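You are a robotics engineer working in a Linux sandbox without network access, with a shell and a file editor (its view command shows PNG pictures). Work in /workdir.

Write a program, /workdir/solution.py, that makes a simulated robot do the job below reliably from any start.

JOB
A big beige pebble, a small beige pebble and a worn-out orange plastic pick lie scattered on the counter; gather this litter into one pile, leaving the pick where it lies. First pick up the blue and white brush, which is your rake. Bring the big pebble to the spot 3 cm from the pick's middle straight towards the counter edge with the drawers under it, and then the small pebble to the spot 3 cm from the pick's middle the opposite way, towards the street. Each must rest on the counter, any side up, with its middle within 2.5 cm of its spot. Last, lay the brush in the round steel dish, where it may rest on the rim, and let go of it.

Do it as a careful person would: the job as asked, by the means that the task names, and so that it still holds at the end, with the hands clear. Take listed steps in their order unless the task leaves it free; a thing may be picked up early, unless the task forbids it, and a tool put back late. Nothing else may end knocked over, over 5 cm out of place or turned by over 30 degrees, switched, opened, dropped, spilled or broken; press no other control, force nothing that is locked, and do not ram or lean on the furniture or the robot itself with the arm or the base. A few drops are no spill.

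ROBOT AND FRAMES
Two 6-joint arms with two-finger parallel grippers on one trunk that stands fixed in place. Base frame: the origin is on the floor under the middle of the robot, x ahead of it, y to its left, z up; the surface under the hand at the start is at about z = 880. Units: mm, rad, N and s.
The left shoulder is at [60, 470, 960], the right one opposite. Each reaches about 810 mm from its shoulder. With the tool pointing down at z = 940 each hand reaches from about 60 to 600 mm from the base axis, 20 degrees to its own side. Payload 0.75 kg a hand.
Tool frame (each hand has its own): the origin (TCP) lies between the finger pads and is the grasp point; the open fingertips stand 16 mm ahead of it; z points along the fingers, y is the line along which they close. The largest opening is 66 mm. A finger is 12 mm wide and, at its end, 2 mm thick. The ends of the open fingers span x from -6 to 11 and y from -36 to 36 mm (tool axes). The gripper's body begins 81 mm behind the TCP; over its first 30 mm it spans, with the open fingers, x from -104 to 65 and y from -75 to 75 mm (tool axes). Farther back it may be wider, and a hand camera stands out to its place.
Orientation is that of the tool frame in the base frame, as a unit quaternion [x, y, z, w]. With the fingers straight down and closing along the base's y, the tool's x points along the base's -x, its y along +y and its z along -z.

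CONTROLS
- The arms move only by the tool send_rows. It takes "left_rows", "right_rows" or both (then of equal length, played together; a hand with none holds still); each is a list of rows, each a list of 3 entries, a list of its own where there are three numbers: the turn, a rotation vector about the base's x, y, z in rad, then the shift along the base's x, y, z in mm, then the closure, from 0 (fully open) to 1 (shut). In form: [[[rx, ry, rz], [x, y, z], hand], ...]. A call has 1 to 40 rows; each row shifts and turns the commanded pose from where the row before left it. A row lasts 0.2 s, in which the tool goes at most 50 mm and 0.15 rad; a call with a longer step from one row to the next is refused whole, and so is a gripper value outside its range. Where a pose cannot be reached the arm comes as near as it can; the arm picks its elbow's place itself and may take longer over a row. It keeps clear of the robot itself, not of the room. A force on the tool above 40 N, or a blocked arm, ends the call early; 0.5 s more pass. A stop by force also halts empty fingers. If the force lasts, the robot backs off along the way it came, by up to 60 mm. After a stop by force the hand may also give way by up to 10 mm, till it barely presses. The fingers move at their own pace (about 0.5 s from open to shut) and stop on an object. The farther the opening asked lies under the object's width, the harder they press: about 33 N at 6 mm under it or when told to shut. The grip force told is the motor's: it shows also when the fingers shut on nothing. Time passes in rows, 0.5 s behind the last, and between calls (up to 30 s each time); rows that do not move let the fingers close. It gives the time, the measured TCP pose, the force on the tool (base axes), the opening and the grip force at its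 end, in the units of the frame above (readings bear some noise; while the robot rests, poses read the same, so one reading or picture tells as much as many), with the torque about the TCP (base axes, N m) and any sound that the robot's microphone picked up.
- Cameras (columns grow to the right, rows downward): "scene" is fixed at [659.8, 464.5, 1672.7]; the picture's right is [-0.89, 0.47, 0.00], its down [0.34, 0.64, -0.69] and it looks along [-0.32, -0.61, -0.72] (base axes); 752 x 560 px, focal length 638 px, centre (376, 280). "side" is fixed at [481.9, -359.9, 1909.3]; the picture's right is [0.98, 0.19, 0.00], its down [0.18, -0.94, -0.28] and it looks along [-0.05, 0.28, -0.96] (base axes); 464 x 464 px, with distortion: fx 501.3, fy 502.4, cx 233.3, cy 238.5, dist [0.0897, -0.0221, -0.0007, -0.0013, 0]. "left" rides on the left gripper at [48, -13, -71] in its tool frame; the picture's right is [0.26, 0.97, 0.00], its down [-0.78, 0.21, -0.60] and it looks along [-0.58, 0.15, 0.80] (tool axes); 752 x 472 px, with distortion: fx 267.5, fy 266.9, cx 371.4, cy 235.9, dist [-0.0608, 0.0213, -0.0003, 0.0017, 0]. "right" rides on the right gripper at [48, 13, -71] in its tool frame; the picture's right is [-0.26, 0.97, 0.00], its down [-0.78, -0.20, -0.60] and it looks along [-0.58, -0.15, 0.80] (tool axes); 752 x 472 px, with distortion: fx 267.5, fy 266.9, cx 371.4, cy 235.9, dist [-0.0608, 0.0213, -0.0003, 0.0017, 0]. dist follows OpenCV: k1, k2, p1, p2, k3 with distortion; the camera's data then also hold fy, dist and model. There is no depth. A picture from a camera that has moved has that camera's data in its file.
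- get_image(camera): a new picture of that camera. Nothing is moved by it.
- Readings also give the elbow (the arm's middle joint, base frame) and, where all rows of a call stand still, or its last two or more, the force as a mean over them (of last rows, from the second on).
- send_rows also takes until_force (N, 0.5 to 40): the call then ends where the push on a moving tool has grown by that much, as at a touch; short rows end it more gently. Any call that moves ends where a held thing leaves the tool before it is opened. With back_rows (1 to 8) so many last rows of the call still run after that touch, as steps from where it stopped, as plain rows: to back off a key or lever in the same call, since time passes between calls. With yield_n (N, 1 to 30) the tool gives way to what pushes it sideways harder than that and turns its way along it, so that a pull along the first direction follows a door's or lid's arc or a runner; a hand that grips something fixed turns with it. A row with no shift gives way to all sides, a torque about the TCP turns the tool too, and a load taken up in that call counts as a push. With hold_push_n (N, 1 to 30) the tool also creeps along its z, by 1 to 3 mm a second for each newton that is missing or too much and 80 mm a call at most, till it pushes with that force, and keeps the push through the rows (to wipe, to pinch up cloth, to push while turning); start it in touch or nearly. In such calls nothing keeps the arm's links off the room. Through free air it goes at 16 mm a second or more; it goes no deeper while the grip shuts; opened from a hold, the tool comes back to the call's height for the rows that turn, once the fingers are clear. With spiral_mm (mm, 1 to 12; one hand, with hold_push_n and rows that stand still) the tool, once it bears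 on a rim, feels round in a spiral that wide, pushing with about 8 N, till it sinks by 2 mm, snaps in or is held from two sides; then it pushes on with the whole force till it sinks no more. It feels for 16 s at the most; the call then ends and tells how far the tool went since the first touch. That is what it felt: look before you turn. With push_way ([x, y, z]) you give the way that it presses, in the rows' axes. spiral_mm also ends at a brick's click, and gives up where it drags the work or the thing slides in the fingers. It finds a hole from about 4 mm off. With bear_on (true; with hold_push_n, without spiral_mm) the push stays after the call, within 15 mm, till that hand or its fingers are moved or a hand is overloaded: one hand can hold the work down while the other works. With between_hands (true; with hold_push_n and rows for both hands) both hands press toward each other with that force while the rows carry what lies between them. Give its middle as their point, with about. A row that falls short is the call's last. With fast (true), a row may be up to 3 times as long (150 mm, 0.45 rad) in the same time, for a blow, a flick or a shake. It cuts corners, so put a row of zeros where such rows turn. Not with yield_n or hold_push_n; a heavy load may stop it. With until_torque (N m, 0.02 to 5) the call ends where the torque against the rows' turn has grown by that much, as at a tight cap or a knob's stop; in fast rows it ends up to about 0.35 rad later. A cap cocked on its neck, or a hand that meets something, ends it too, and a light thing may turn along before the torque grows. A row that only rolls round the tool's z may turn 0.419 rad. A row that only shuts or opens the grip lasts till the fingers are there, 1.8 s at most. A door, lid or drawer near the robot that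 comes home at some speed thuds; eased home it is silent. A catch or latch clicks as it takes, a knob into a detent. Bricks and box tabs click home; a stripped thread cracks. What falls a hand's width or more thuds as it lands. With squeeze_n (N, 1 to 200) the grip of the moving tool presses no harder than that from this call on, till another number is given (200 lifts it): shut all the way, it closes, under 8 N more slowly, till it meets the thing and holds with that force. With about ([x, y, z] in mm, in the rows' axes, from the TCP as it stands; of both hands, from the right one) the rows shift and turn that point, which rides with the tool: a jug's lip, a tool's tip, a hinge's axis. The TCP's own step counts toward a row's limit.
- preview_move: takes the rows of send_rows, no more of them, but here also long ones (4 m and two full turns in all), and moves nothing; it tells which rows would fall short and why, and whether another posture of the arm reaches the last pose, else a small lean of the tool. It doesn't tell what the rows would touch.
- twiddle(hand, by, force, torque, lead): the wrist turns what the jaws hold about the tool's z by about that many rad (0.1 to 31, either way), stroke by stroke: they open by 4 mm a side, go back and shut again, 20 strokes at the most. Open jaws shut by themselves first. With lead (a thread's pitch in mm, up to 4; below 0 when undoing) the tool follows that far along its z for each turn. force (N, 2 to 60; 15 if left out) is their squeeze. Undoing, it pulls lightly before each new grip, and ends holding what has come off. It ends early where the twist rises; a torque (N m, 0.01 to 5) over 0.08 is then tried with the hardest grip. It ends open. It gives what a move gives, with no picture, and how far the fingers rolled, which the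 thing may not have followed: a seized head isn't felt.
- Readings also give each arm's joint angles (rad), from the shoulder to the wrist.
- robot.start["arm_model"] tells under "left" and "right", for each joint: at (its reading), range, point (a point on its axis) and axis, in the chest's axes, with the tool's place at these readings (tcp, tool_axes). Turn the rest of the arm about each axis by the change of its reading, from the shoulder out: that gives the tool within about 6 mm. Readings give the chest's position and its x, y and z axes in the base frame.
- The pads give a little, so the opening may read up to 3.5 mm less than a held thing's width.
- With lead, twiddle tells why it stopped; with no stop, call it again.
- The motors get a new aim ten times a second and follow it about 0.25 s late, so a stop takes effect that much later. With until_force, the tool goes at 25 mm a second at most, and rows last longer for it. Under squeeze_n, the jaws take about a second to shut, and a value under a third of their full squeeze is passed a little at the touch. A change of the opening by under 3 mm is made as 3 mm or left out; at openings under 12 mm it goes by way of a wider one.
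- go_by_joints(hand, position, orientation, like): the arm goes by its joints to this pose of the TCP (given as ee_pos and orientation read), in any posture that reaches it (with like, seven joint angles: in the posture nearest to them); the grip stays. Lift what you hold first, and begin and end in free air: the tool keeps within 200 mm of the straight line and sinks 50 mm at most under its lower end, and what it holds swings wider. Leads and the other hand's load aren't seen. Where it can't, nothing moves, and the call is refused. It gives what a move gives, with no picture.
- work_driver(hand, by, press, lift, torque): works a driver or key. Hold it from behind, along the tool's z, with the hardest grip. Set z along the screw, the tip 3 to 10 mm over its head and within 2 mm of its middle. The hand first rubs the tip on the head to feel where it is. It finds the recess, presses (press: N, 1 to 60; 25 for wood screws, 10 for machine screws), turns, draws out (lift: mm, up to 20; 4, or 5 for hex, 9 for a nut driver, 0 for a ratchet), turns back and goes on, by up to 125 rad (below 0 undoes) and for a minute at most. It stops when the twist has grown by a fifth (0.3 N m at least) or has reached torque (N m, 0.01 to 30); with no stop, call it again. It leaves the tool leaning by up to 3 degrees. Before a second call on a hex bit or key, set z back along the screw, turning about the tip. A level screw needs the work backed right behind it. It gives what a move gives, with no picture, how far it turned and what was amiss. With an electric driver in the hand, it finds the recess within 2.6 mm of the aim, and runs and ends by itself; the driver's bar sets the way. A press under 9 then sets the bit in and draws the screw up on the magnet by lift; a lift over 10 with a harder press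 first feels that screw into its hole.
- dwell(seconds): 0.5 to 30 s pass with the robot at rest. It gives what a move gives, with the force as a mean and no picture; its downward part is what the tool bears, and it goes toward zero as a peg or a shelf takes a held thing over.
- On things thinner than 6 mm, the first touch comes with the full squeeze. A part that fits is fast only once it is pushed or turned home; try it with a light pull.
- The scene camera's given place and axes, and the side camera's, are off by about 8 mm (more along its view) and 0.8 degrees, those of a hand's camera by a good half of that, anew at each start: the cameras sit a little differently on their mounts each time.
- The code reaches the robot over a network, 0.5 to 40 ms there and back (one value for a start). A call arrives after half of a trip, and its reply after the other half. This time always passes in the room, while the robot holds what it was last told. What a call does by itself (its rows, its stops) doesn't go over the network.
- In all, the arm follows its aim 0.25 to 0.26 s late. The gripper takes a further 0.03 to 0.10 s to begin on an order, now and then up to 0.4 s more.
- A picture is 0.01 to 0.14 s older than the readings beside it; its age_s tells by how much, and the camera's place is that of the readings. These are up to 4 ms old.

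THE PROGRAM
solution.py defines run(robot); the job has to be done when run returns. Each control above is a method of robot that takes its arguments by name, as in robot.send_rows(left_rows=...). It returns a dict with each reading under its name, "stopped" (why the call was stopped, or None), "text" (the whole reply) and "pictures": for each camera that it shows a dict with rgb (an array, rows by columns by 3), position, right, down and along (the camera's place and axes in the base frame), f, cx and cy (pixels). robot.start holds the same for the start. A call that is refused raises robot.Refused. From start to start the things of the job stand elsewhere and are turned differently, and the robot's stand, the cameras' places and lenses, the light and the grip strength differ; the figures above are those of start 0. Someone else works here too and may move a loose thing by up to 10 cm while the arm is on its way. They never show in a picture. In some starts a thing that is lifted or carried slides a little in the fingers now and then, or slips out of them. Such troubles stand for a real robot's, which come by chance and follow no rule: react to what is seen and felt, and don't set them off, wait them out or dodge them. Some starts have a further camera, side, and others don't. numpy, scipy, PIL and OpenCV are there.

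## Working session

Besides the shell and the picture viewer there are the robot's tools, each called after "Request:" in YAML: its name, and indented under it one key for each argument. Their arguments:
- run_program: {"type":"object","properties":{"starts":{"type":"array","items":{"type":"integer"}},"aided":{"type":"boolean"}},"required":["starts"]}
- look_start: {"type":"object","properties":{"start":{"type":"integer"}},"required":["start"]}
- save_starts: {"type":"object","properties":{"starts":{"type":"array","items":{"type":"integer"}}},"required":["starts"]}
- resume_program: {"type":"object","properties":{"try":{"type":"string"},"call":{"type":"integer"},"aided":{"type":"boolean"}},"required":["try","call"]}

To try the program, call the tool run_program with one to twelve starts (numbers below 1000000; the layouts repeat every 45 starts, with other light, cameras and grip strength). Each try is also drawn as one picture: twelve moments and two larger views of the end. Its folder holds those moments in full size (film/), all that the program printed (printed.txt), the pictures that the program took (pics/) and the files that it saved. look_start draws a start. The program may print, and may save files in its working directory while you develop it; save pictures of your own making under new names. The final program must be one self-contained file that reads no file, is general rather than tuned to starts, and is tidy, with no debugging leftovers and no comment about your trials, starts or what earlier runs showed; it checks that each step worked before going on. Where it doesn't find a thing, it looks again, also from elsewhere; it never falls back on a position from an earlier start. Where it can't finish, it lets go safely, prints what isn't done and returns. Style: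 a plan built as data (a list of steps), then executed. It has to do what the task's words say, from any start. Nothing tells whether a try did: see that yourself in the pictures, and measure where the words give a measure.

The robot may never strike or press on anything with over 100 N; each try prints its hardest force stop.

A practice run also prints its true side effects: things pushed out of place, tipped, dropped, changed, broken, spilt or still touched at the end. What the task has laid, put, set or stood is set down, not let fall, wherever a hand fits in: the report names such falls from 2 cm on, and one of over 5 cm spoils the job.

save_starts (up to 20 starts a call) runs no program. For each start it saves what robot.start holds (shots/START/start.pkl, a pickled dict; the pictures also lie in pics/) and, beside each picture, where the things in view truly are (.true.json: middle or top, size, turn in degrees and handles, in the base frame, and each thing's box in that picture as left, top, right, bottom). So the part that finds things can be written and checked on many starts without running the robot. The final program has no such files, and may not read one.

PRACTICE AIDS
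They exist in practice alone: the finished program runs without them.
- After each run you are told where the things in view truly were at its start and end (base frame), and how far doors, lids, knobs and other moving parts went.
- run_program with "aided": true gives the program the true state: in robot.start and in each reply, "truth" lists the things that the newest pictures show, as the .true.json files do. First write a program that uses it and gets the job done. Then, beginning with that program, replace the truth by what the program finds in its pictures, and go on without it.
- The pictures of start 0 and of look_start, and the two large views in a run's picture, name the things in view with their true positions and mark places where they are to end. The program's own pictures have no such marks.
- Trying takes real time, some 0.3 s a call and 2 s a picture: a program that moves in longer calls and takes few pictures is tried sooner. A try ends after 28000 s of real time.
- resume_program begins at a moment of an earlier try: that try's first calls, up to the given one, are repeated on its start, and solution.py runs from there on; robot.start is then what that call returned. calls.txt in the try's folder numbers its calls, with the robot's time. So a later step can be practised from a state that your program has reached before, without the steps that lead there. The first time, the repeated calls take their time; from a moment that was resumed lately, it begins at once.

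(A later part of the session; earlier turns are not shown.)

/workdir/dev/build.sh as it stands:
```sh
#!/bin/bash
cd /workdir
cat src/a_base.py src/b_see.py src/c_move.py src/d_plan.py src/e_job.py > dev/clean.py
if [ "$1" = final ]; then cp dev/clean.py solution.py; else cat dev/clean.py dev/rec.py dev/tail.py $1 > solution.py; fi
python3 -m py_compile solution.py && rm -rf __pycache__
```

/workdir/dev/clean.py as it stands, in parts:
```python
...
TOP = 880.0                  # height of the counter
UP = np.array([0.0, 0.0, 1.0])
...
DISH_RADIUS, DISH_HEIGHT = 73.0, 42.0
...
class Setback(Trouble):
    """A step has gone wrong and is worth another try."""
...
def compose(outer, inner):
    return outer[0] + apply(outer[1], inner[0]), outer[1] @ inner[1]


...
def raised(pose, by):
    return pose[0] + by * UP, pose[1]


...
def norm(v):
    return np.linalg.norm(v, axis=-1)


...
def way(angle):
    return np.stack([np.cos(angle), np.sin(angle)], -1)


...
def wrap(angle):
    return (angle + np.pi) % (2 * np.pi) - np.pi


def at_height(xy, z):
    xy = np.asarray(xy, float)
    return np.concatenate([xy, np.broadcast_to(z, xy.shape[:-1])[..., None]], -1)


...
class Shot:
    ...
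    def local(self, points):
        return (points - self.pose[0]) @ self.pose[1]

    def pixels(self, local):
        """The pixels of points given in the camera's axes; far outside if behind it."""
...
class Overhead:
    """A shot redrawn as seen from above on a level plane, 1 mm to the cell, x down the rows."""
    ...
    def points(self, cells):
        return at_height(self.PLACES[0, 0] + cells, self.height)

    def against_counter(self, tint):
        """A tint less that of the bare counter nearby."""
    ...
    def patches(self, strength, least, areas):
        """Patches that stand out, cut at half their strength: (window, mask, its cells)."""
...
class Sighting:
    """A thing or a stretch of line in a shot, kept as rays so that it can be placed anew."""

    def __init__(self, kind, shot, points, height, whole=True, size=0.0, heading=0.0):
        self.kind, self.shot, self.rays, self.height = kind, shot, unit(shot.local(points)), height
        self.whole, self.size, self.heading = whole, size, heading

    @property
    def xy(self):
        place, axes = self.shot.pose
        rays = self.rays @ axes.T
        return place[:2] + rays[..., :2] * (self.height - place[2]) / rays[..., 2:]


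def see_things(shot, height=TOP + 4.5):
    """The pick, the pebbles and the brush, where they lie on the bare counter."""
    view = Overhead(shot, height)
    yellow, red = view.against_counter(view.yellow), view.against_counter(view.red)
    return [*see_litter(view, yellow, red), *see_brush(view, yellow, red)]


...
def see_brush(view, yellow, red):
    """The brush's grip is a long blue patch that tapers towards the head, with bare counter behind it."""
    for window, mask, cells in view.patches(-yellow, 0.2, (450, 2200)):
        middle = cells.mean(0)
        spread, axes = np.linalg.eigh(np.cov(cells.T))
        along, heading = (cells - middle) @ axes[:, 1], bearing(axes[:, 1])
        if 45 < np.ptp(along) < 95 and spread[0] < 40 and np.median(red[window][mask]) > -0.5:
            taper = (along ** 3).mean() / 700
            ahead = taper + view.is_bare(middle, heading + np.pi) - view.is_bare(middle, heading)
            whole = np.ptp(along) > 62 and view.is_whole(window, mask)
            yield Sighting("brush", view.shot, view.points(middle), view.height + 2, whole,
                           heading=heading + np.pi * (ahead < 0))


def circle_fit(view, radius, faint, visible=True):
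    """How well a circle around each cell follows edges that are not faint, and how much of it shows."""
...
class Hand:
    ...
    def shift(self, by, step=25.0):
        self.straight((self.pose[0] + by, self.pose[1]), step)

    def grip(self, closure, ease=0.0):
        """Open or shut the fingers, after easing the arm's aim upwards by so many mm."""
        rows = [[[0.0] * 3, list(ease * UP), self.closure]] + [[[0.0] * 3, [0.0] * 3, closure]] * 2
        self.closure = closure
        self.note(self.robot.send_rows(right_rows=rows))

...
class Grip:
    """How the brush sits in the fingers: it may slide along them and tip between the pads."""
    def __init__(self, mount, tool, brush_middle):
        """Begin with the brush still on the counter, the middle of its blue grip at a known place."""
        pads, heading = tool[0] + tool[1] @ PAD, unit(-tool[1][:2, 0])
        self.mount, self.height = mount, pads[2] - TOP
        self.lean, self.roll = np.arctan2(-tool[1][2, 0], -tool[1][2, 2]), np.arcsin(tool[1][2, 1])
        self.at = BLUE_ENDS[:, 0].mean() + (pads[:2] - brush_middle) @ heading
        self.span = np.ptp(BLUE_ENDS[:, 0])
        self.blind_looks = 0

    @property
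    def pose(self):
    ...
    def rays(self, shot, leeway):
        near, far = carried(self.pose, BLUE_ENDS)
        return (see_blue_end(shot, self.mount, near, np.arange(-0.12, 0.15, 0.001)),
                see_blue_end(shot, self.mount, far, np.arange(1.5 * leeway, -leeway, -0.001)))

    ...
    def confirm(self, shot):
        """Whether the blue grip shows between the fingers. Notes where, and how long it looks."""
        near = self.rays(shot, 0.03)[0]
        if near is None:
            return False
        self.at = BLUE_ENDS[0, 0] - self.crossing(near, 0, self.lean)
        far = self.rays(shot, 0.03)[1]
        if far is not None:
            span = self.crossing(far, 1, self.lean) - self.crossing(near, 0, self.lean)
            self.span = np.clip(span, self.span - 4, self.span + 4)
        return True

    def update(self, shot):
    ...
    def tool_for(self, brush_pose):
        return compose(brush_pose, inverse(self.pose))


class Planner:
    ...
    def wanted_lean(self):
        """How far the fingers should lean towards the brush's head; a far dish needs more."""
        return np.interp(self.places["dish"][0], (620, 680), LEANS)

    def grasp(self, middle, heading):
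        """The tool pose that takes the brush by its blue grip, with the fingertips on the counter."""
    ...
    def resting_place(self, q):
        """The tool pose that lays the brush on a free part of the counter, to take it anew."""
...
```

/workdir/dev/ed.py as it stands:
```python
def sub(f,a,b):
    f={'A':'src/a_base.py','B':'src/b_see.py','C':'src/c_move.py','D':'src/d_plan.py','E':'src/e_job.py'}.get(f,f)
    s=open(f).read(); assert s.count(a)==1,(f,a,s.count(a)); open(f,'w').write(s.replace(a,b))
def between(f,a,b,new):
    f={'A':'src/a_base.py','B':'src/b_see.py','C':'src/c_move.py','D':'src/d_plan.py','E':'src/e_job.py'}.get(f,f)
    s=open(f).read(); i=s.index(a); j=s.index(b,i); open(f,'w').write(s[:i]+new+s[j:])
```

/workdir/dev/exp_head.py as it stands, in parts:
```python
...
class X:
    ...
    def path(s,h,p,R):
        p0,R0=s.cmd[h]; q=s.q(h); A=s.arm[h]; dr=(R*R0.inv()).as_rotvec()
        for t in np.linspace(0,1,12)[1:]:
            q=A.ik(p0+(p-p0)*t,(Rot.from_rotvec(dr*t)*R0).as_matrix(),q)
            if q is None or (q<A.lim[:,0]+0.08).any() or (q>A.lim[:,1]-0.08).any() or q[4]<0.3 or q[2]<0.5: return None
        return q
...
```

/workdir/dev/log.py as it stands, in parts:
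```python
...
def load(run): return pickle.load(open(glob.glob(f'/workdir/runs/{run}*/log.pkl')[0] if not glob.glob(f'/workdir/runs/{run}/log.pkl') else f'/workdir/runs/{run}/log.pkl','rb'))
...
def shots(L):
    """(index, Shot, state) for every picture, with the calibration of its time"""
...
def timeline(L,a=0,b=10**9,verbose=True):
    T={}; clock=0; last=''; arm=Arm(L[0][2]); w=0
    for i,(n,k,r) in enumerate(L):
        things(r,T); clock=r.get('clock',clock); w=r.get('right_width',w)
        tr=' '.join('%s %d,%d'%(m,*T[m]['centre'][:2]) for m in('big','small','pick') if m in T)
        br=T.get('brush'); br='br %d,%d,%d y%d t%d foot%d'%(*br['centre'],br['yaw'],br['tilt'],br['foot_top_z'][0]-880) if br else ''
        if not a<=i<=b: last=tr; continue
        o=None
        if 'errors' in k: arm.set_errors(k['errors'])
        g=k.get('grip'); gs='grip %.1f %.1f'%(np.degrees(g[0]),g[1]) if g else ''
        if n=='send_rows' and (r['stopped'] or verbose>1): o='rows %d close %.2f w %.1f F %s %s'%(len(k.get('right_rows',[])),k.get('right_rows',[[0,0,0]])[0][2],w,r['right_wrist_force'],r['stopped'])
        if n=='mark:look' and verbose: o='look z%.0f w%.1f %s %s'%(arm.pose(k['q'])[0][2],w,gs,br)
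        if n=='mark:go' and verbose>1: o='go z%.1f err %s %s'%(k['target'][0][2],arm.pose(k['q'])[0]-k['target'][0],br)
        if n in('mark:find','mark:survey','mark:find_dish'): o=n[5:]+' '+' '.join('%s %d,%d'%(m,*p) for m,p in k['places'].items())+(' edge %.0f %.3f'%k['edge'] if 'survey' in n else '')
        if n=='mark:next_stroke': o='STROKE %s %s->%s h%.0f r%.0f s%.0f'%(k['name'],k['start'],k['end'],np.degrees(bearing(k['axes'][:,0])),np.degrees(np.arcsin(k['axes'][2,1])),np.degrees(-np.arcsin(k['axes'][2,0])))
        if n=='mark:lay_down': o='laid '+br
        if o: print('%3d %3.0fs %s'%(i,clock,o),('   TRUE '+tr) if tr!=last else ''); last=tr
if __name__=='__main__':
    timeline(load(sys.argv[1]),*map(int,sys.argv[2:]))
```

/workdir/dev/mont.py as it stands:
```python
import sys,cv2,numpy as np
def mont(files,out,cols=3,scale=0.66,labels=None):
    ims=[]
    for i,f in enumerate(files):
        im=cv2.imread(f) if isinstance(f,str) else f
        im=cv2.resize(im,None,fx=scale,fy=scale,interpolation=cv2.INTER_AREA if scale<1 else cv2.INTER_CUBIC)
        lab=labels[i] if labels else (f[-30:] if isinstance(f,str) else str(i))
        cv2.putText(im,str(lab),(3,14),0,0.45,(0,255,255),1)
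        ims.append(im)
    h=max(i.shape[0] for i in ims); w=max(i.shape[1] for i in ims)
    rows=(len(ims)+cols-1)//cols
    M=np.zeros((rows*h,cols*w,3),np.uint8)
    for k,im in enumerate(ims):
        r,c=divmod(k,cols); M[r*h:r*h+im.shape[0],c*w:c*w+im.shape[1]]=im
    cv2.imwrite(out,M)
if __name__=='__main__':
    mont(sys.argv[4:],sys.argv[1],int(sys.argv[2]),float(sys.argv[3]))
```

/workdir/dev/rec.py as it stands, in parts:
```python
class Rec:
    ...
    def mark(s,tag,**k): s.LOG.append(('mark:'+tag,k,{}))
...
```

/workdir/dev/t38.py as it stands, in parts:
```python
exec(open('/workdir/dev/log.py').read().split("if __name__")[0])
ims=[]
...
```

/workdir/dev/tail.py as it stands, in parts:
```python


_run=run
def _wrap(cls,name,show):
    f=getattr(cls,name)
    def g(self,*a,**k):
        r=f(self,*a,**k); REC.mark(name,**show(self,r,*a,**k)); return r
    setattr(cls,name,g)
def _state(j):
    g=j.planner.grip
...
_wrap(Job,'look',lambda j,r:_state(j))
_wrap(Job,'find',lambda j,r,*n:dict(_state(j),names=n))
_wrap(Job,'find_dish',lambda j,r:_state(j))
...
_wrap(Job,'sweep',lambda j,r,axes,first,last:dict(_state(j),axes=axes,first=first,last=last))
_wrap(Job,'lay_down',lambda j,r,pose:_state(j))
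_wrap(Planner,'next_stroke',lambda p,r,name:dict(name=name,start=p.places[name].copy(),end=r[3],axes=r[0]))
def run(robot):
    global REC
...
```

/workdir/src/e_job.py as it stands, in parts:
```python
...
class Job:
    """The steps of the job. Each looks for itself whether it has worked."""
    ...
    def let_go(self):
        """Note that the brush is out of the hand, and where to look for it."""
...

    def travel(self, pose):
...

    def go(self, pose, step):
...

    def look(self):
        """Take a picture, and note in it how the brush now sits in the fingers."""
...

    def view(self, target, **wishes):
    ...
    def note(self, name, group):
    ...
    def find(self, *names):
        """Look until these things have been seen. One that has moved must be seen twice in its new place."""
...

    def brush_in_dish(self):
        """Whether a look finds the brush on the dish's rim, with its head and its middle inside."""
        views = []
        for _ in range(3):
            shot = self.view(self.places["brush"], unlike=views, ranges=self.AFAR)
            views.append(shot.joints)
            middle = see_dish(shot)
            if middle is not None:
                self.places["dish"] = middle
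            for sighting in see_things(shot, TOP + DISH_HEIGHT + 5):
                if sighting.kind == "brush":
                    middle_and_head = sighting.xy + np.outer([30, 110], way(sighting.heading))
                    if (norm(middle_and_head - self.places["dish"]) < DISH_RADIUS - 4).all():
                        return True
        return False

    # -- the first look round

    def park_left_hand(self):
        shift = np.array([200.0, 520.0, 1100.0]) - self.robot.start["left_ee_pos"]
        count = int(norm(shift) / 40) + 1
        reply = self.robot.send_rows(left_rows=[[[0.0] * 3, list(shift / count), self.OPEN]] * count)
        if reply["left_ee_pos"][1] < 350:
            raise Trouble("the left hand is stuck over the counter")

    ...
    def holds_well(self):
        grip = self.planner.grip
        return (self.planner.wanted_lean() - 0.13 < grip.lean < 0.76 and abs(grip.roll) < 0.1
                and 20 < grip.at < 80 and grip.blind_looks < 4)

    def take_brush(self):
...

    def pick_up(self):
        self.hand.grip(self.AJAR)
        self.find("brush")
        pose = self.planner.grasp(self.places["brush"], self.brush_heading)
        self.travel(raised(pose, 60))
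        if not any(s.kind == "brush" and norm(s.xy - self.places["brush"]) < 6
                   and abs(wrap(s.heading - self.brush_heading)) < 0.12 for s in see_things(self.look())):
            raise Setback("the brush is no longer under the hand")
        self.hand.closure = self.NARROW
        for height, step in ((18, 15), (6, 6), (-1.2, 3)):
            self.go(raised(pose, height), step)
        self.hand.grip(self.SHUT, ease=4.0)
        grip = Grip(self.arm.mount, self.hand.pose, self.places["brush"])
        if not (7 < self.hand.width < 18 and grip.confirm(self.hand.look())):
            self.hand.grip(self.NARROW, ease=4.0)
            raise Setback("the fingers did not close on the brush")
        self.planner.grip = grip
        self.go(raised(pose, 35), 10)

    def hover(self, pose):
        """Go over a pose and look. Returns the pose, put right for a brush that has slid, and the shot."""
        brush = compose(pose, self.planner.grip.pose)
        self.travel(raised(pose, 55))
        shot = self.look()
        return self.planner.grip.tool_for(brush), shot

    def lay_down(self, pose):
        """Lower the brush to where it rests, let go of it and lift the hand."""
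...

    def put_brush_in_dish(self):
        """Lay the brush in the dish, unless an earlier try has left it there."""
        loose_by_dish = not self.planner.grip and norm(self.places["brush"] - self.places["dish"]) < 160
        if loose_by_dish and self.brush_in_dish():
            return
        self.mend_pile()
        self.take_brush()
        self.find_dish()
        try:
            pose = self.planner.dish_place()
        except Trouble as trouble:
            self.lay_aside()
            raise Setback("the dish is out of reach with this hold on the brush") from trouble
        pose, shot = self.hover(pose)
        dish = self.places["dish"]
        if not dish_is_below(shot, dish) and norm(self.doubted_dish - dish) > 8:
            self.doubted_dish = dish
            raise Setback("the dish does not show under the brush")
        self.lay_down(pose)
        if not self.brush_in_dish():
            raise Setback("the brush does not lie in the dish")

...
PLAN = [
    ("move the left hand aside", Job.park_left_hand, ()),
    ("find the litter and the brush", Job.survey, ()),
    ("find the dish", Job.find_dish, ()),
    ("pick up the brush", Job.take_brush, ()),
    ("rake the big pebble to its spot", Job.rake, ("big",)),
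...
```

View /workdir/view/a.png

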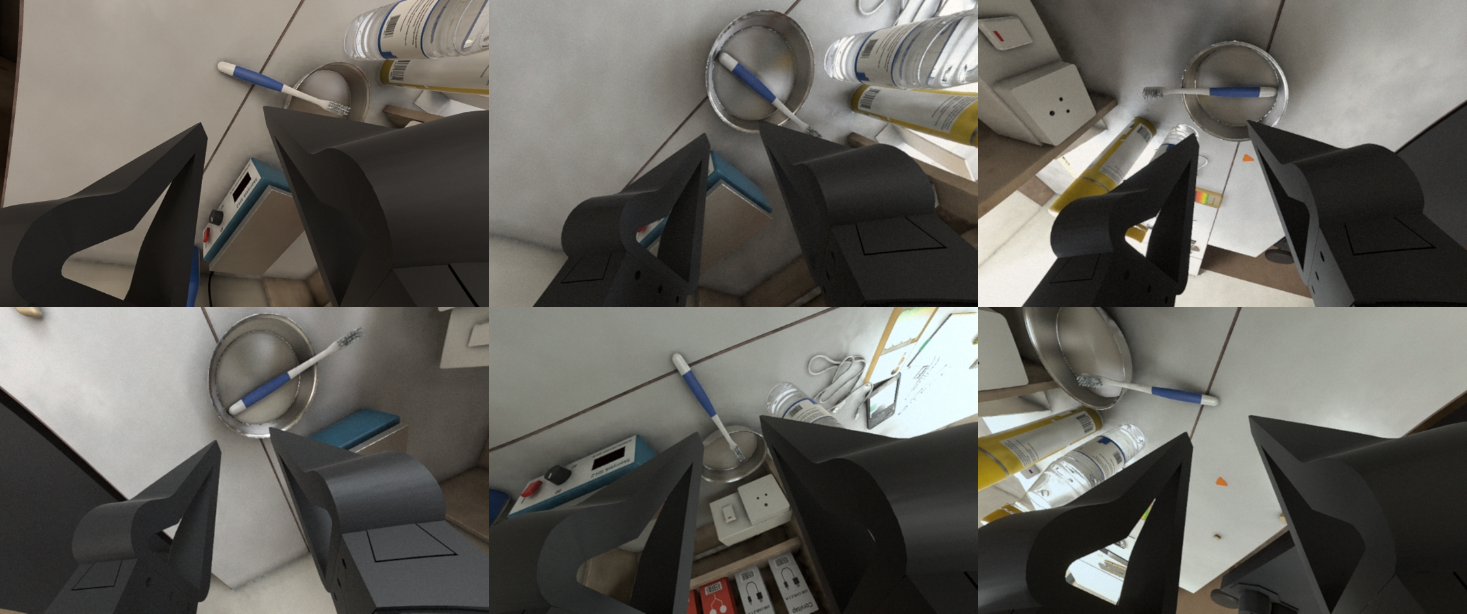

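```bash
cd /workdir && python3 - <<'E'
exec(open('dev/ed.py').read())
between('E','    def brush_in_dish(self):','    # -- the first look round','''    def brush_in_dish(self):
        """Whether new looks find the brush lying in the dish, its middle inside the rim."""
        self.find_dish()
        views = []
        for _ in range(3):
            shot = self.view(self.places["brush"], unlike=views, ranges=self.AFAR)
            views.append(shot.joints)
            for sighting in see_things(shot, TOP + DISH_HEIGHT + 5):
                middle = sighting.xy + 30 * way(sighting.heading)
                if sighting.kind == "brush" and norm(middle - self.places["dish"]) < DISH_RADIUS - 4:
                    return True
        return False

''')
between('E','    def pick_up(self):','    def hover(self','''    def come_over_brush(self):
        """Go over the brush until a look from there bears out the planned grasp, and return that."""
        for _ in range(3):
            place, heading = self.places["brush"], self.brush_heading
            pose = self.planner.grasp(place, heading)
            self.travel(raised(pose, 60))
            seen = [s for s in see_things(self.look())
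                    if s.kind == "brush" and norm(s.xy - place) < 35 and abs(wrap(s.heading - heading)) < 0.5]
            if not seen:
                break
            if norm(seen[0].xy - place) < 6 and abs(wrap(seen[0].heading - heading)) < 0.12:
                return pose
            self.note("brush", seen[:1])
        raise Setback("the brush is no longer under the hand")

    def pick_up(self):
        self.hand.grip(self.AJAR)
        self.find("brush")
        pose = self.come_over_brush()
        self.hand.closure = self.NARROW
        for height, step in ((18, 15), (6, 6), (-1.2, 3)):
            self.go(raised(pose, height), step)
        self.hand.grip(self.SHUT, ease=4.0)
        if not 7 < self.hand.width < 18:
            self.hand.grip(self.NARROW, ease=4.0)
            raise Setback("the fingers did not close on the brush")
        self.planner.grip = Grip(self.arm.mount, self.hand.pose, self.places["brush"])
        self.planner.grip.confirm(self.hand.look())
        self.go(raised(pose, 35), 10)

''')
sub('E','''        return (self.planner.wanted_lean() - 0.13 < grip.lean < 0.76 and abs(grip.roll) < 0.1
                and 20 < grip.at < 80 and grip.blind_looks < 4)
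''','''        return (grip.confirmed and grip.blind_looks < 4 and 20 < grip.at < 80 and abs(grip.roll) < 0.1
                and self.planner.wanted_lean() - 0.13 < grip.lean < 0.76)
''')
sub('D','''        self.blind_looks = 0

    @property''','''        self.confirmed, self.blind_looks = False, 0

    @property''')
sub('D','''        """Whether the blue grip shows between the fingers. Notes where, and how long it looks."""
        near = self.rays(shot, 0.03)[0]
        if near is None:
            return False
''','''        """Note whether the blue grip shows between the fingers, where, and how long it looks."""
        near = self.rays(shot, 0.03)[0]
        if near is None:
            return
        self.confirmed = True
''')
sub('D','''            self.span = np.clip(span, self.span - 4, self.span + 4)
        return True
''','''            self.span = np.clip(span, self.span - 4, self.span + 4)
''')
between('E','    def hover(self','    def put_brush_in_dish','''    def lay_down(self, pose, verify=None):
        """Lower the brush to where it rests, with looks on the way, let go of it and lift the hand."""
        brush = compose(pose, self.planner.grip.pose)
        self.travel(raised(pose, 55))
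        for height in (16, 5):
            shot = self.look()
            if verify and not verify(shot):
                self.go(raised(pose, 55), 12)
                raise Setback("the place for the brush has changed")
            pose = self.planner.grip.tool_for(brush)
            self.go(raised(pose, height), height - 1)
        self.go(pose, 3)
        self.let_go()
        self.hand.grip(self.LOOSE, ease=2.0)
        self.hand.grip(self.NARROW)
        self.hand.shift(55 * UP, 10)

    def lay_aside(self):
        self.lay_down(self.planner.resting_place(self.hand.q))

    def dish_has_stayed(self, shot):
        """Whether the dish shows below the brush, or was found here again after a look that missed it."""
        if norm(self.doubted_dish - self.places["dish"]) < 8 or dish_is_below(shot, self.places["dish"]):
            return True
        self.doubted_dish = self.places["dish"]
        return False

''')
between('E','        pose, shot = self.hover(pose)','        if not self.brush_in_dish():','''        self.lay_down(pose, self.dish_has_stayed)
''')
sub('dev/tail.py',"lambda j,r,pose:_state(j))","lambda j,r,*a:_state(j))")
E
cat > dev/exp7.py <<'E'


# ---- dev only: aim at a stale dish place once
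_below=dish_is_below; _fake=[0]
def dish_is_below(shot,middle):
    r=_below(shot,middle); REC.mark('below',r=r,dish=middle,fake=_fake[0] in (1,2))
    if _fake[0] in (1,2): _fake[0]+=1; print('check said',r); return True
    return r
_find_dish=Job.find_dish
def find_dish(self):
    _find_dish(self)
    if self.planner.grip and _fake[0]==0:
        x=self.places['dish'][0]; by=-85 if x>710 else -50 if x>630 else 60
        self.places['dish']=self.places['dish']+[by,0]; _fake[0]=1; print('stale by',by)
Job.find_dish=find_dish
Job.mend_pile=lambda self:None
PLAN[:]=PLAN[:4]+[PLAN[6],PLAN[8]]
E
dev/build.sh dev/exp7.py; sed -n '/def put_brush_in_dish/,/# -- the pebbles/p' src/e_job.py
```

```text
    def put_brush_in_dish(self):
        """Lay the brush in the dish, unless an earlier try has left it there."""
        loose_by_dish = not self.planner.grip and norm(self.places["brush"] - self.places["dish"]) < 160
        if loose_by_dish and self.brush_in_dish():
            return
        self.mend_pile()
        self.take_brush()
        self.find_dish()
        try:
            pose = self.planner.dish_place()
        except Trouble as trouble:
            self.lay_aside()
            raise Setback("the dish is out of reach with this hold on the brush") from trouble
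        self.lay_down(pose, self.dish_has_stayed)
        if not self.brush_in_dish():
            raise Setback("the brush does not lie in the dish")

    # -- the pebbles
```

Request:
run_program:
  starts: [3,34,14]
  aided: true

```text
start 3: the program ran to its end; ended at 383 s after 220 calls; force stops 0; side effects: none; picture: runs/018_start3/film.png
truly, at the start (base frame, mm): board brush middle [361.0, -410.0, 888.0], turned 135.0 degrees; pebble middle [305.0, -74.0, 885.0], turned 132.0 degrees; repair counter middle [686.0, 176.0, 441.0], turned -90.0 degrees; pebble middle [385.0, 104.0, 884.0], turned -13.0 degrees; steel parts dish middle [724.0, -204.0, 901.0], turned 90.0 degrees; orange opening pick middle [452.0, -79.0, 880.0], turned -90.0 degrees; tool drawer middle [467.0, -13.0, 761.0], slid to 0.0 (shut 0.0, open 340.0); lid middle [655.0, -78.0, 1090.0], turned 180.0 degrees; cleaning alcohol bottle middle [655.0, -78.0, 986.0], turned -180.0 degrees; yellowed printed case middle [624.0, 154.0, 885.0], turned -91.0 degrees; white usb cable middle [673.0, 50.0, 885.0]; heater temperature dial middle [596.0, -460.0, 917.0], turned to 0.0 degrees (shut -135.0, open 135.0)
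truly, at the end (base frame, mm): board brush middle [614.0, -206.0, 918.0], turned 11.0 degrees; pebble middle [305.0, -74.0, 885.0], turned 132.0 degrees; repair counter middle [686.0, 176.0, 441.0], turned -90.0 degrees; pebble middle [385.0, 104.0, 884.0], turned -13.0 degrees; steel parts dish middle [724.0, -204.0, 901.0], turned 90.0 degrees; cleaning alcohol bottle middle [655.0, -78.0, 986.0], turned -180.0 degrees; orange opening pick middle [452.0, -79.0, 880.0], turned -90.0 degrees; lid middle [655.0, -78.0, 1090.0], turned 180.0 degrees; contact cleaner can middle [750.0, -72.0, 977.0], turned 180.0 degrees; hutch socket switch middle [810.0, -257.0, 985.0], turned to -8.0 degrees (shut -8.0, open 8.0); lid middle [750.0, -72.0, 1070.0], turned 180.0 degrees; screen heater middle [675.0, -435.0, 926.0], turned -90.0 degrees; heater temperature dial middle [596.0, -460.0, 917.0], turned to 0.0 degrees (shut -135.0, open 135.0); white usb cable middle [673.0, 50.0, 885.0]; tool drawer middle [467.0, -13.0, 761.0], slid to 0.0 (shut 0.0, open 340.0); heater switch middle [600.0, -508.0, 918.0], turned to -9.0 degrees (shut -9.0, open 9.0)
truly, parts that move: tool drawer slides from 0 (shut) to 340 (open) mm: 0 at the start, 0 to 0 on the way, 0 at the end; heater temperature dial turns from -135 (shut) to 135 (open) degrees: 0 at the start, 0 to 0 on the way, 0 at the end; heater switch turns from -9 (shut) to 9 (open) degrees: -9 at the start, -9 to -9 on the way, -9 at the end; screen cleaner trigger turns from 0 (shut) to 20 (open) degrees: -0 at the start, -0 to -0 on the way, -0 at the end; ticket drawer slides from 0 (shut) to 340 (open) mm: 0 at the start, 0 to 0 on the way, 0 at the end; hutch socket switch turns from -8 (shut) to 8 (open) degrees: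 -8 at the start, -8 to -8 on the way, -8 at the end; battery drawer slides from 0 (shut) to 340 (open) mm: 0 at the start, 0 to 0 on the way, 0 at the end
stale by -85
check said False
check said False
Trying again: the brush does not lie in the dish.
Trying again: the brush is no longer under the hand.
Trying again: the brush is no longer under the hand.
Trying again: the brush is no longer under the hand.
Trying again: the brush is no longer under the hand.
Trying again: the brush is no longer under the hand.
Trying again: the brush is no longer under the hand.
Trying again: the brush is no longer under the hand.
Trying again: the brush is no longer under the hand.
Stopped: the brush is no longer under the hand. Not done: lay the brush in the dish; draw the hand clear.

start 34: the program ran to its end; ended at 379 s after 212 calls; force stops 0; side effects: none; picture: runs/018_start34/film.png
truly, at the start (base frame, mm): board brush middle [337.0, -256.0, 888.0], turned -55.0 degrees; pebble middle [345.0, 198.0, 885.0], turned 41.0 degrees; repair counter middle [686.0, 226.0, 441.0], turned -90.0 degrees; pebble middle [529.0, -9.0, 884.0], turned -8.0 degrees; steel parts dish middle [661.0, -153.0, 901.0], turned 178.0 degrees; orange opening pick middle [378.0, 31.0, 880.0], turned -90.0 degrees; tool drawer middle [467.0, 37.0, 761.0], slid to 0.0 (shut 0.0, open 340.0); yellowed printed case middle [624.0, 204.0, 885.0], turned -91.0 degrees; lid middle [655.0, -28.0, 1090.0], turned 180.0 degrees; cleaning alcohol bottle middle [655.0, -28.0, 986.0], turned -180.0 degrees; white usb cable middle [673.0, 100.0, 885.0]; heater temperature dial middle [596.0, -410.0, 917.0], turned to 0.0 degrees (shut -135.0, open 135.0); silver foil battery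 middle [675.0, 299.0, 885.0], turned -109.0 degrees; usb cable plug middle [731.0, 114.0, 884.0], turned -128.0 degrees; heater switch middle [600.0, -458.0, 918.0], turned to -9.0 degrees (shut -9.0, open 9.0)
truly, at the end (base frame, mm): board brush middle [570.0, -162.0, 923.0], turned 13.0 degrees; pebble middle [345.0, 198.0, 885.0], turned 41.0 degrees; repair counter middle [686.0, 226.0, 441.0], turned -90.0 degrees; pebble middle [529.0, -9.0, 884.0], turned -8.0 degrees; steel parts dish middle [661.0, -153.0, 901.0], turned 178.0 degrees; cleaning alcohol bottle middle [655.0, -28.0, 986.0], turned -180.0 degrees; lid middle [655.0, -28.0, 1090.0], turned 180.0 degrees; heater temperature dial middle [596.0, -410.0, 917.0], turned to 0.0 degrees (shut -135.0, open 135.0); screen heater middle [675.0, -385.0, 926.0], turned -90.0 degrees; contact cleaner can middle [750.0, -22.0, 977.0], turned 180.0 degrees; orange opening pick middle [378.0, 31.0, 880.0], turned -90.0 degrees; hutch socket switch middle [810.0, -207.0, 985.0], turned to -8.0 degrees (shut -8.0, open 8.0); lid middle [750.0, -22.0, 1070.0], turned 180.0 degrees; tool drawer middle [467.0, 37.0, 761.0], slid to 0.0 (shut 0.0, open 340.0); white usb cable middle [673.0, 100.0, 885.0]; usb cable plug middle [731.0, 114.0, 884.0], turned -128.0 degrees
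truly, parts that move: tool drawer slides from 0 (shut) to 340 (open) mm: 0 at the start, 0 to 0 on the way, 0 at the end; heater temperature dial turns from -135 (shut) to 135 (open) degrees: 0 at the start, 0 to 0 on the way, 0 at the end; heater switch turns from -9 (shut) to 9 (open) degrees: -9 at the start, -9 to -9 on the way, -9 at the end; ticket drawer slides from 0 (shut) to 340 (open) mm: 0 at the start, 0 to 0 on the way, 0 at the end; screen cleaner trigger turns from 0 (shut) to 20 (open) degrees: -0 at the start, -0 to -0 on the way, -0 at the end; battery drawer slides from 0 (shut) to 340 (open) mm: 0 at the start, 0 to 0 on the way, 0 at the end; hutch socket switch turns from -8 (shut) to 8 (open) degrees: -8 at the start, -8 to -8 on the way, -8 at the end
stale by -50
check said False
check said False
Trying again: the brush does not lie in the dish.
Trying again: the brush is no longer under the hand.
Trying again: the brush is no longer under the hand.
Trying again: the brush is no longer under the hand.
Trying again: the brush is no longer under the hand.
Trying again: the brush is no longer under the hand.
Trying again: the brush is no longer under the hand.
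Trying again: the brush is no longer under the hand.
Trying again: the brush is no longer under the hand.
Stopped: the brush is no longer under the hand. Not done: lay the brush in the dish; draw the hand clear.

start 14: the program ran to its end; ended at 123 s after 66 calls; force stops 0; side effects: none; picture: runs/018_start14/film.png
truly, at the start (base frame, mm): board brush middle [337.0, -334.0, 888.0], turned 27.0 degrees; pebble middle [327.0, 24.0, 885.0], turned 69.0 degrees; repair counter middle [636.0, 226.0, 441.0], turned -90.0 degrees; pebble middle [324.0, 153.0, 884.0], turned -15.0 degrees; steel parts dish middle [523.0, -154.0, 901.0], turned -178.0 degrees; orange opening pick middle [463.0, -6.0, 880.0], turned -90.0 degrees; lid middle [605.0, -28.0, 1090.0], turned 180.0 degrees; tool drawer middle [417.0, 37.0, 761.0], slid to 0.0 (shut 0.0, open 340.0); cleaning alcohol bottle middle [605.0, -28.0, 986.0], turned -180.0 degrees; yellowed printed case middle [574.0, 204.0, 885.0], turned -91.0 degrees; heater temperature dial middle [546.0, -410.0, 917.0], turned to 0.0 degrees (shut -135.0, open 135.0); white usb cable middle [623.0, 100.0, 885.0]; heater switch middle [550.0, -458.0, 918.0], turned to -9.0 degrees (shut -9.0, open 9.0); screen heater middle [625.0, -385.0, 926.0], turned -90.0 degrees; screen cleaner trigger middle [555.0, -539.0, 1060.0], turned to -0.0 degrees (shut 0.0, open 20.0); ticket drawer middle [416.0, -415.0, 752.0], slid to 0.0 (shut 0.0, open 340.0)
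truly, at the end (base frame, mm): board brush middle [554.0, -156.0, 921.0], turned 2.0 degrees; pebble middle [327.0, 24.0, 885.0], turned 69.0 degrees; repair counter middle [636.0, 226.0, 441.0], turned -90.0 degrees; pebble middle [324.0, 153.0, 884.0], turned -15.0 degrees; steel parts dish middle [523.0, -154.0, 901.0], turned -178.0 degrees; orange opening pick middle [463.0, -6.0, 880.0], turned -90.0 degrees; lid middle [605.0, -28.0, 1090.0], turned 180.0 degrees; cleaning alcohol bottle middle [605.0, -28.0, 986.0], turned -180.0 degrees; heater temperature dial middle [546.0, -410.0, 917.0], turned to 0.0 degrees (shut -135.0, open 135.0); heater switch middle [550.0, -458.0, 918.0], turned to -9.0 degrees (shut -9.0, open 9.0); screen heater middle [625.0, -385.0, 926.0], turned -90.0 degrees; screen cleaner trigger middle [555.0, -539.0, 1060.0], turned to -0.0 degrees (shut 0.0, open 20.0); ticket drawer middle [416.0, -415.0, 752.0], slid to 0.0 (shut 0.0, open 340.0); tool drawer middle [417.0, 37.0, 761.0], slid to 0.0 (shut 0.0, open 340.0); lid middle [700.0, -22.0, 1070.0], turned 180.0 degrees
truly, parts that move: tool drawer slides from 0 (shut) to 340 (open) mm: 0 at the start, 0 to 0 on the way, 0 at the end; heater temperature dial turns from -135 (shut) to 135 (open) degrees: 0 at the start, 0 to 0 on the way, 0 at the end; heater switch turns from -9 (shut) to 9 (open) degrees: -9 at the start, -9 to -9 on the way, -9 at the end; screen cleaner trigger turns from 0 (shut) to 20 (open) degrees: -0 at the start, -0 to -0 on the way, -0 at the end; ticket drawer slides from 0 (shut) to 340 (open) mm: 0 at the start, 0 to 0 on the way, 0 at the end; battery drawer slides from 0 (shut) to 340 (open) mm: 0 at the start, 0 to 0 on the way, 0 at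 the end; hutch socket switch turns from -8 (shut) to 8 (open) degrees: -8 at the start, -8 to -8 on the way, -8 at the end
stale by 60
check said False
check said False
Both pebbles lie by the pick and the brush lies in the dish.
```

```bash
cd /workdir && cat > dev/t39.py <<'E'
exec(open('/workdir/dev/log.py').read().split("if __name__")[0])
ims=[]
for run in ('018_start34','018_start3'):
    L=load(run); S=shots(L); i=[i for i,(n,k,r) in enumerate(L) if n=='mark:find' and k['names']==('brush',)][-1]
    b=[i for i,(n,k,r) in enumerate(L) if n=='mark:below'][1]
    ims.append([x for x in S if x[0]<b][-1][1].rgb)
    for j,s,st in [x for x in S if x[0]>i][:1]:
        print(run,j,'cam',s.pose[0],'belief',st['places']['brush'],np.degrees(st['heading']),[(x.xy,round(np.degrees(x.heading)),x.whole) for x in see_things(s) if x.kind=='brush'])
        v=Overhead(s,TOP+4.5); y=v.against_counter(v.yellow)
        for w,m,c in v.patches(-y,0.2,(200,6000)):
            sp,ax=np.linalg.eigh(np.cov(c.T)); print('  patch',len(c),v.points(c.mean(0)),sp,np.ptp(c@ax[:,1]))
        ims.append(s.rgb)
cv2.imwrite('/workdir/view/a.png',np.vstack([np.hstack(ims[k:k+2]) for k in (0,2)])[...,::-1])
E
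python3 dev/t39.py
```

```text
018_start34 331 cam [ 452.5 -166.2  995.1] belief [ 539.1 -159.6] 14.336949773532877 [(array([ 817.1, -325.9]), 146, np.False_)]
  patch 2058 [ 561.  -158.4  884.5] [  25.9 1074.5] 118.47144820651158
  patch 2789 [ 656.9 -307.   884.5] [ 73.3 928.1] 131.50142653609524
  patch 508 [ 823.5 -328.8  884.5] [  8.4 224. ] 54.907381670318216
018_start3 345 cam [ 505.6 -223.5  988.3] belief [ 598.7 -207.2] 17.170967478652393 []
  patch 1930 [ 618.5 -212.   884.5] [  23.7 1041.3] 116.58285953303465
  patch 3775 [ 699.  -353.9  884.5] [  87.6 2113.5] 162.39737215270708
```

View /workdir/view/a.png

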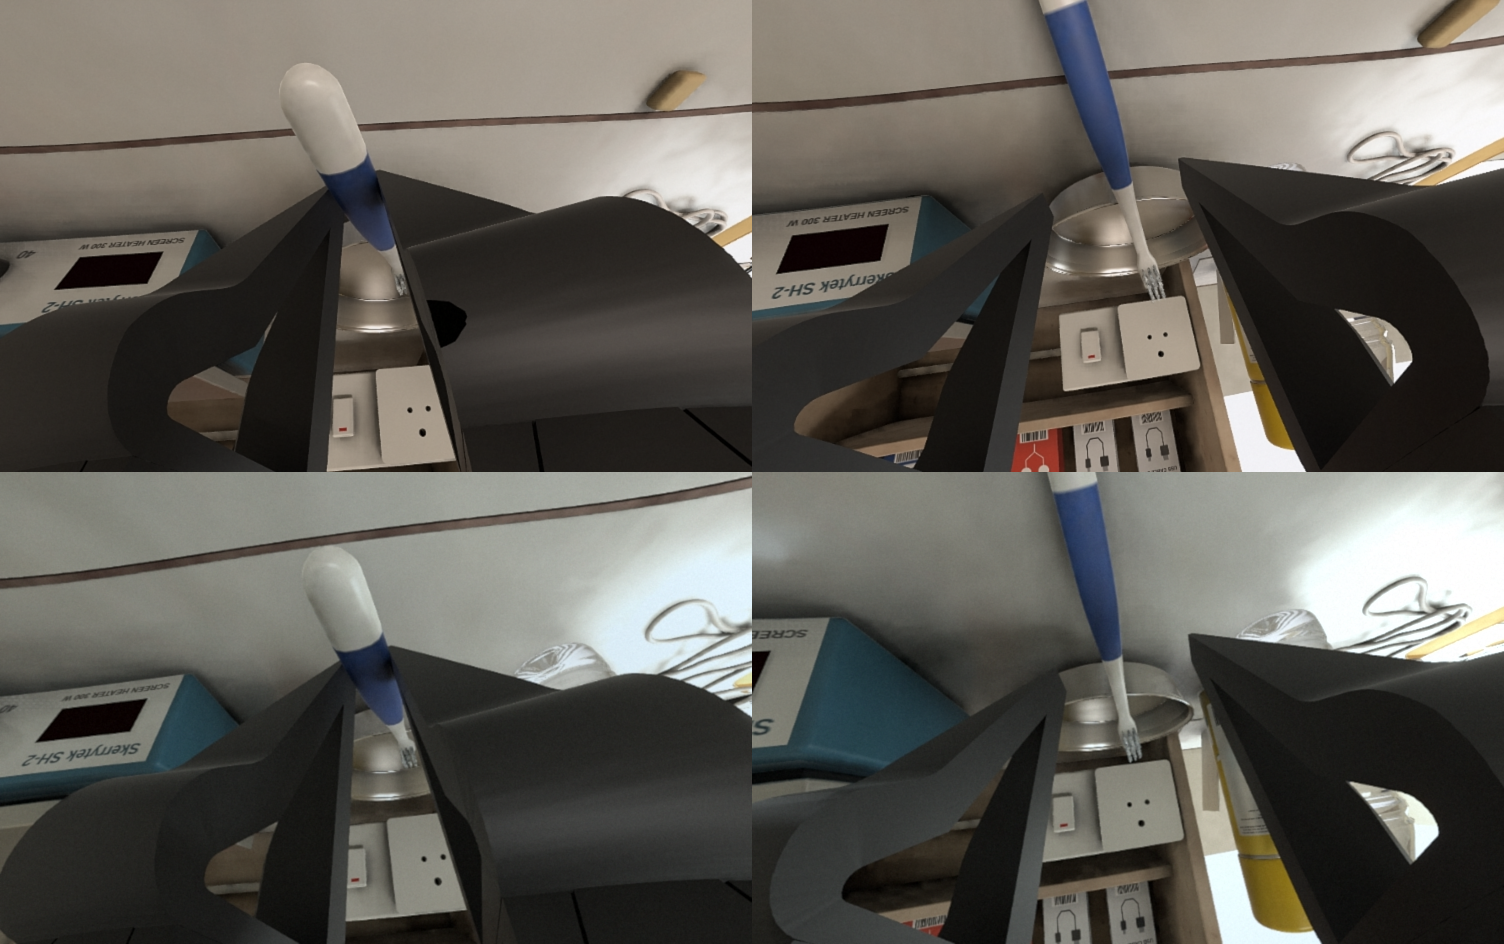

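```bash
cd /workdir && python3 - <<'E'
exec(open('dev/ed.py').read())
sub('E','''            seen = [s for s in see_things(self.look())
                    if s.kind == "brush" and norm(s.xy - place) < 35 and abs(wrap(s.heading - heading)) < 0.5]
''','''            shot = self.look()
            lying, leaning = see_things(shot), [s for s in see_things(shot, TOP + 35) if s.size > 65]
            seen = [s for s in lying + leaning
                    if s.kind == "brush" and norm(s.xy - place) < 35 and abs(wrap(s.heading - heading)) < 0.5]
''')
sub('B','''            yield Sighting("brush", view.shot, view.points(middle), view.height + 2, whole,
                           heading=heading + np.pi * (ahead < 0))
''','''            yield Sighting("brush", view.shot, view.points(middle), view.height + 2, whole,
                           np.ptp(along), heading + np.pi * (ahead < 0))
''')
sub('B','''    """A thing or a stretch of line in a shot, kept as rays so that it can be placed anew."""
''','''    """A thing or a stretch of line in a shot, kept as rays so that it can be placed anew.

    The size is a pebble's area, or the length of the brush's blue grip.
    """
''')
E
dev/build.sh dev/exp7.py; cat > dev/t40.py <<'E'
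exec(open('/workdir/dev/log.py').read().split("if __name__")[0])
for run in ('018_start34','018_start3','015_start34','015_start22','015_start21'):
    L=load(run); S=shots(L)
    for i in [i for i,(n,k,r) in enumerate(L) if n=='mark:find' and k['names']==('brush',)][-3:]:
        j,s,st=[x for x in S if x[0]>i][0]; b=st['places']['brush']
        print(run,j,[[(x.xy-b,round(np.degrees(wrap(x.heading-st['heading']))),round(x.size)) for x in see_things(s,TOP+h) if x.kind=='brush' and norm(x.xy-b)<60] for h in(4.5,35)])
E
python3 dev/t40.py
```

```text
018_start34 281 [[], [(array([-9.4, -1. ]), -3, 87)]]
018_start34 306 [[], [(array([-9.4, -1. ]), -3, 87)]]
018_start34 331 [[], [(array([-9.9, -1.1]), -3, 86)]]
018_start3 301 [[], [(array([-15.3,  -8.8]), -8, 82)]]
018_start3 323 [[], [(array([-15.8,  -8.7]), -8, 83)]]
018_start3 345 [[], [(array([-15.4,  -8.4]), -8, 82)]]
015_start34 70 [[(array([ 1.5, -1.4]), 0, 72)], [(array([-10.5,  22.2]), 0, 51)]]
015_start22 75 [[(array([-0.3, -0.8]), 0, 70)], [(array([21.3, 12.1]), 0, 51)]]
015_start22 243 [[(array([-0.2, -0.1]), 0, 70)], [(array([-23.4, -11.6]), 0, 50)]]
015_start22 264 [[(array([-1.1,  1.9]), 0, 70)], [(array([-23.8,  -9.8]), 0, 51)]]
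015_start21 62 [[(array([-0.1, -1.5]), 0, 71)], [(array([26.9,  7.6]), 0, 51)]]
015_start21 257 [[(array([-0.8,  1. ]), 0, 70)], [(array([ -6.4, -27.4]), 1, 51)]]
```

Request:
run_program:
  starts: [3,34]
  aided: true

```text
start 3: the program ran to its end; ended at 238 s after 130 calls; force stops 0; side effects: none; picture: runs/019_start3/film.png
truly, at the start (base frame, mm): board brush middle [361.0, -410.0, 888.0], turned 135.0 degrees; pebble middle [305.0, -74.0, 885.0], turned 132.0 degrees; repair counter middle [686.0, 176.0, 441.0], turned -90.0 degrees; pebble middle [385.0, 104.0, 884.0], turned -13.0 degrees; steel parts dish middle [724.0, -204.0, 901.0], turned 90.0 degrees; orange opening pick middle [452.0, -79.0, 880.0], turned -90.0 degrees; tool drawer middle [467.0, -13.0, 761.0], slid to 0.0 (shut 0.0, open 340.0); lid middle [655.0, -78.0, 1090.0], turned 180.0 degrees; cleaning alcohol bottle middle [655.0, -78.0, 986.0], turned -180.0 degrees; yellowed printed case middle [624.0, 154.0, 885.0], turned -91.0 degrees; white usb cable middle [673.0, 50.0, 885.0]; heater temperature dial middle [596.0, -460.0, 917.0], turned to 0.0 degrees (shut -135.0, open 135.0)
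truly, at the end (base frame, mm): board brush middle [674.0, -202.0, 925.0], turned 0.0 degrees; pebble middle [305.0, -74.0, 885.0], turned 132.0 degrees; repair counter middle [686.0, 176.0, 441.0], turned -90.0 degrees; pebble middle [385.0, 104.0, 884.0], turned -13.0 degrees; steel parts dish middle [724.0, -204.0, 901.0], turned 90.0 degrees; orange opening pick middle [452.0, -79.0, 880.0], turned -90.0 degrees; lid middle [655.0, -78.0, 1090.0], turned 180.0 degrees; cleaning alcohol bottle middle [655.0, -78.0, 986.0], turned -180.0 degrees; tool drawer middle [467.0, -13.0, 761.0], slid to 0.0 (shut 0.0, open 340.0); heater temperature dial middle [596.0, -460.0, 917.0], turned to 0.0 degrees (shut -135.0, open 135.0)
truly, parts that move: tool drawer slides from 0 (shut) to 340 (open) mm: 0 at the start, 0 to 0 on the way, 0 at the end; heater temperature dial turns from -135 (shut) to 135 (open) degrees: 0 at the start, 0 to 0 on the way, 0 at the end; heater switch turns from -9 (shut) to 9 (open) degrees: -9 at the start, -9 to -9 on the way, -9 at the end; screen cleaner trigger turns from 0 (shut) to 20 (open) degrees: -0 at the start, -0 to -0 on the way, -0 at the end; ticket drawer slides from 0 (shut) to 340 (open) mm: 0 at the start, 0 to 0 on the way, 0 at the end; hutch socket switch turns from -8 (shut) to 8 (open) degrees: -8 at the start, -8 to -8 on the way, -8 at the end; battery drawer slides from 0 (shut) to 340 (open) mm: 0 at the start, 0 to 0 on the way, 0 at the end
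stale by -85
check said False
check said False
Trying again: the brush does not lie in the dish.
Both pebbles lie by the pick and the brush lies in the dish.

start 34: the program ran to its end; ended at 215 s after 137 calls; force stops 0; side effects: none; picture: runs/019_start34/film.png
truly, at the start (base frame, mm): board brush middle [337.0, -256.0, 888.0], turned -55.0 degrees; pebble middle [345.0, 198.0, 885.0], turned 41.0 degrees; repair counter middle [686.0, 226.0, 441.0], turned -90.0 degrees; pebble middle [529.0, -9.0, 884.0], turned -8.0 degrees; steel parts dish middle [661.0, -153.0, 901.0], turned 178.0 degrees; orange opening pick middle [378.0, 31.0, 880.0], turned -90.0 degrees; tool drawer middle [467.0, 37.0, 761.0], slid to 0.0 (shut 0.0, open 340.0); yellowed printed case middle [624.0, 204.0, 885.0], turned -91.0 degrees; lid middle [655.0, -28.0, 1090.0], turned 180.0 degrees; cleaning alcohol bottle middle [655.0, -28.0, 986.0], turned -180.0 degrees; white usb cable middle [673.0, 100.0, 885.0]; heater temperature dial middle [596.0, -410.0, 917.0], turned to 0.0 degrees (shut -135.0, open 135.0); silver foil battery middle [675.0, 299.0, 885.0], turned -109.0 degrees; usb cable plug middle [731.0, 114.0, 884.0], turned -128.0 degrees; heater switch middle [600.0, -458.0, 918.0], turned to -9.0 degrees (shut -9.0, open 9.0)
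truly, at the end (base frame, mm): board brush middle [622.0, -155.0, 923.0], turned 3.0 degrees; pebble middle [345.0, 198.0, 885.0], turned 41.0 degrees; repair counter middle [686.0, 226.0, 441.0], turned -90.0 degrees; pebble middle [529.0, -9.0, 884.0], turned -8.0 degrees; steel parts dish middle [661.0, -153.0, 901.0], turned 178.0 degrees; orange opening pick middle [378.0, 31.0, 880.0], turned -90.0 degrees; lid middle [655.0, -28.0, 1090.0], turned 180.0 degrees; cleaning alcohol bottle middle [655.0, -28.0, 986.0], turned -180.0 degrees; heater temperature dial middle [596.0, -410.0, 917.0], turned to 0.0 degrees (shut -135.0, open 135.0); heater switch middle [600.0, -458.0, 918.0], turned to -9.0 degrees (shut -9.0, open 9.0); tool drawer middle [467.0, 37.0, 761.0], slid to 0.0 (shut 0.0, open 340.0)
truly, parts that move: tool drawer slides from 0 (shut) to 340 (open) mm: 0 at the start, 0 to 0 on the way, 0 at the end; heater temperature dial turns from -135 (shut) to 135 (open) degrees: 0 at the start, 0 to 0 on the way, 0 at the end; heater switch turns from -9 (shut) to 9 (open) degrees: -9 at the start, -9 to -9 on the way, -9 at the end; ticket drawer slides from 0 (shut) to 340 (open) mm: 0 at the start, 0 to 0 on the way, 0 at the end; screen cleaner trigger turns from 0 (shut) to 20 (open) degrees: -0 at the start, -0 to -0 on the way, -0 at the end; hutch socket switch turns from -8 (shut) to 8 (open) degrees: -8 at the start, -8 to -8 on the way, -8 at the end; battery drawer slides from 0 (shut) to 340 (open) mm: 0 at the start, 0 to 0 on the way, 0 at the end
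stale by -50
check said False
check said False
Trying again: the brush does not lie in the dish.
Trying again: the place for the brush has changed.
Both pebbles lie by the pick and the brush lies in the dish.
```

```bash
cd /workdir && cat > dev/t41.py <<'E'
exec(open('/workdir/dev/log.py').read().split("if __name__")[0])
import os
ims=[]
def score(shot,middle):
    view = Overhead(shot, TOP + DISH_HEIGHT)
    x, y, z = np.moveaxis(shot.local(at_height(view.PLACES, view.height)), -1, 0)
    visible = (y < 0.2 * np.abs(x) - 0.22 * z) & (np.abs(x - 0.55 * y - 0.16 * z) > 0.17 * z)
    fit, share = circle_fit(view, DISH_RADIUS + 1, 0.03, visible)
    fit, off = fit / np.maximum(share, 0.2), norm(view.PLACES - middle); f=np.where((off>=12)&(off<110),fit,0)
    return 'near %.2f far %.2f at %s share %.2f'%(fit[off<12].max(),f.max(),view.PLACES.reshape(-1,2)[f.argmax()]-middle,share[off<12].mean())
for d in sorted(sum((glob.glob(f'/workdir/runs/{a}*') for a in sys.argv[1:]),[])):
    run=os.path.basename(d); L=load(run); S=shots(L)
    for i,(n,k,r) in enumerate(L):
        if n=='mark:below':
            s=[x for x in S if x[0]<i][-1][1]
            print(run,i,'z%.0f'%s.pose[0][2],k['r'],'fake' if k['fake'] else '',score(s,k['dish']))
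            if not k['fake']:
                im=s.rgb.copy()
                for u,v in s.pixels(s.local(at_height(k['dish']+73*way(np.arange(0,6.28,.12)),TOP+42))): cv2.circle(im,(int(u),int(v)),1,(255,0,0),-1)
                ims.append(im[40:330,100:652])
ims=(ims+ims[:1]*4)[:4]
cv2.imwrite('/workdir/view/a.png',np.vstack([np.hstack(ims[k:k+2]) for k in (0,2)])[...,::-1])
E
python3 dev/t41.py 019 018_start14
```

```text
018_start14 81 z1070 False fake near 0.16 far 0.67 at [-60.   2.] share 0.22
018_start14 86 z1033 False fake near 0.01 far 0.62 at [-60.   2.] share 0.09
019_start3 82 z1055 False fake near 0.05 far 0.42 at [59. 35.] share 0.34
019_start3 87 z1013 False fake near 0.34 far 0.41 at [   1. -109.] share 0.15
019_start3 190 z1040 True  near 0.49 far 0.40 at [92. 44.] share 0.37
019_start3 195 z1004 True  near 0.46 far 0.39 at [20. 21.] share 0.15
019_start34 81 z1059 False fake near 0.10 far 0.39 at [48. 32.] share 0.31
019_start34 86 z1016 False fake near 0.31 far 0.52 at [ 25. 107.] share 0.15
019_start34 189 z1048 True  near 0.41 far 0.30 at [-19. -24.] share 0.37
019_start34 194 z1011 False  near 0.41 far 0.42 at [  -9. -109.] share 0.16
```

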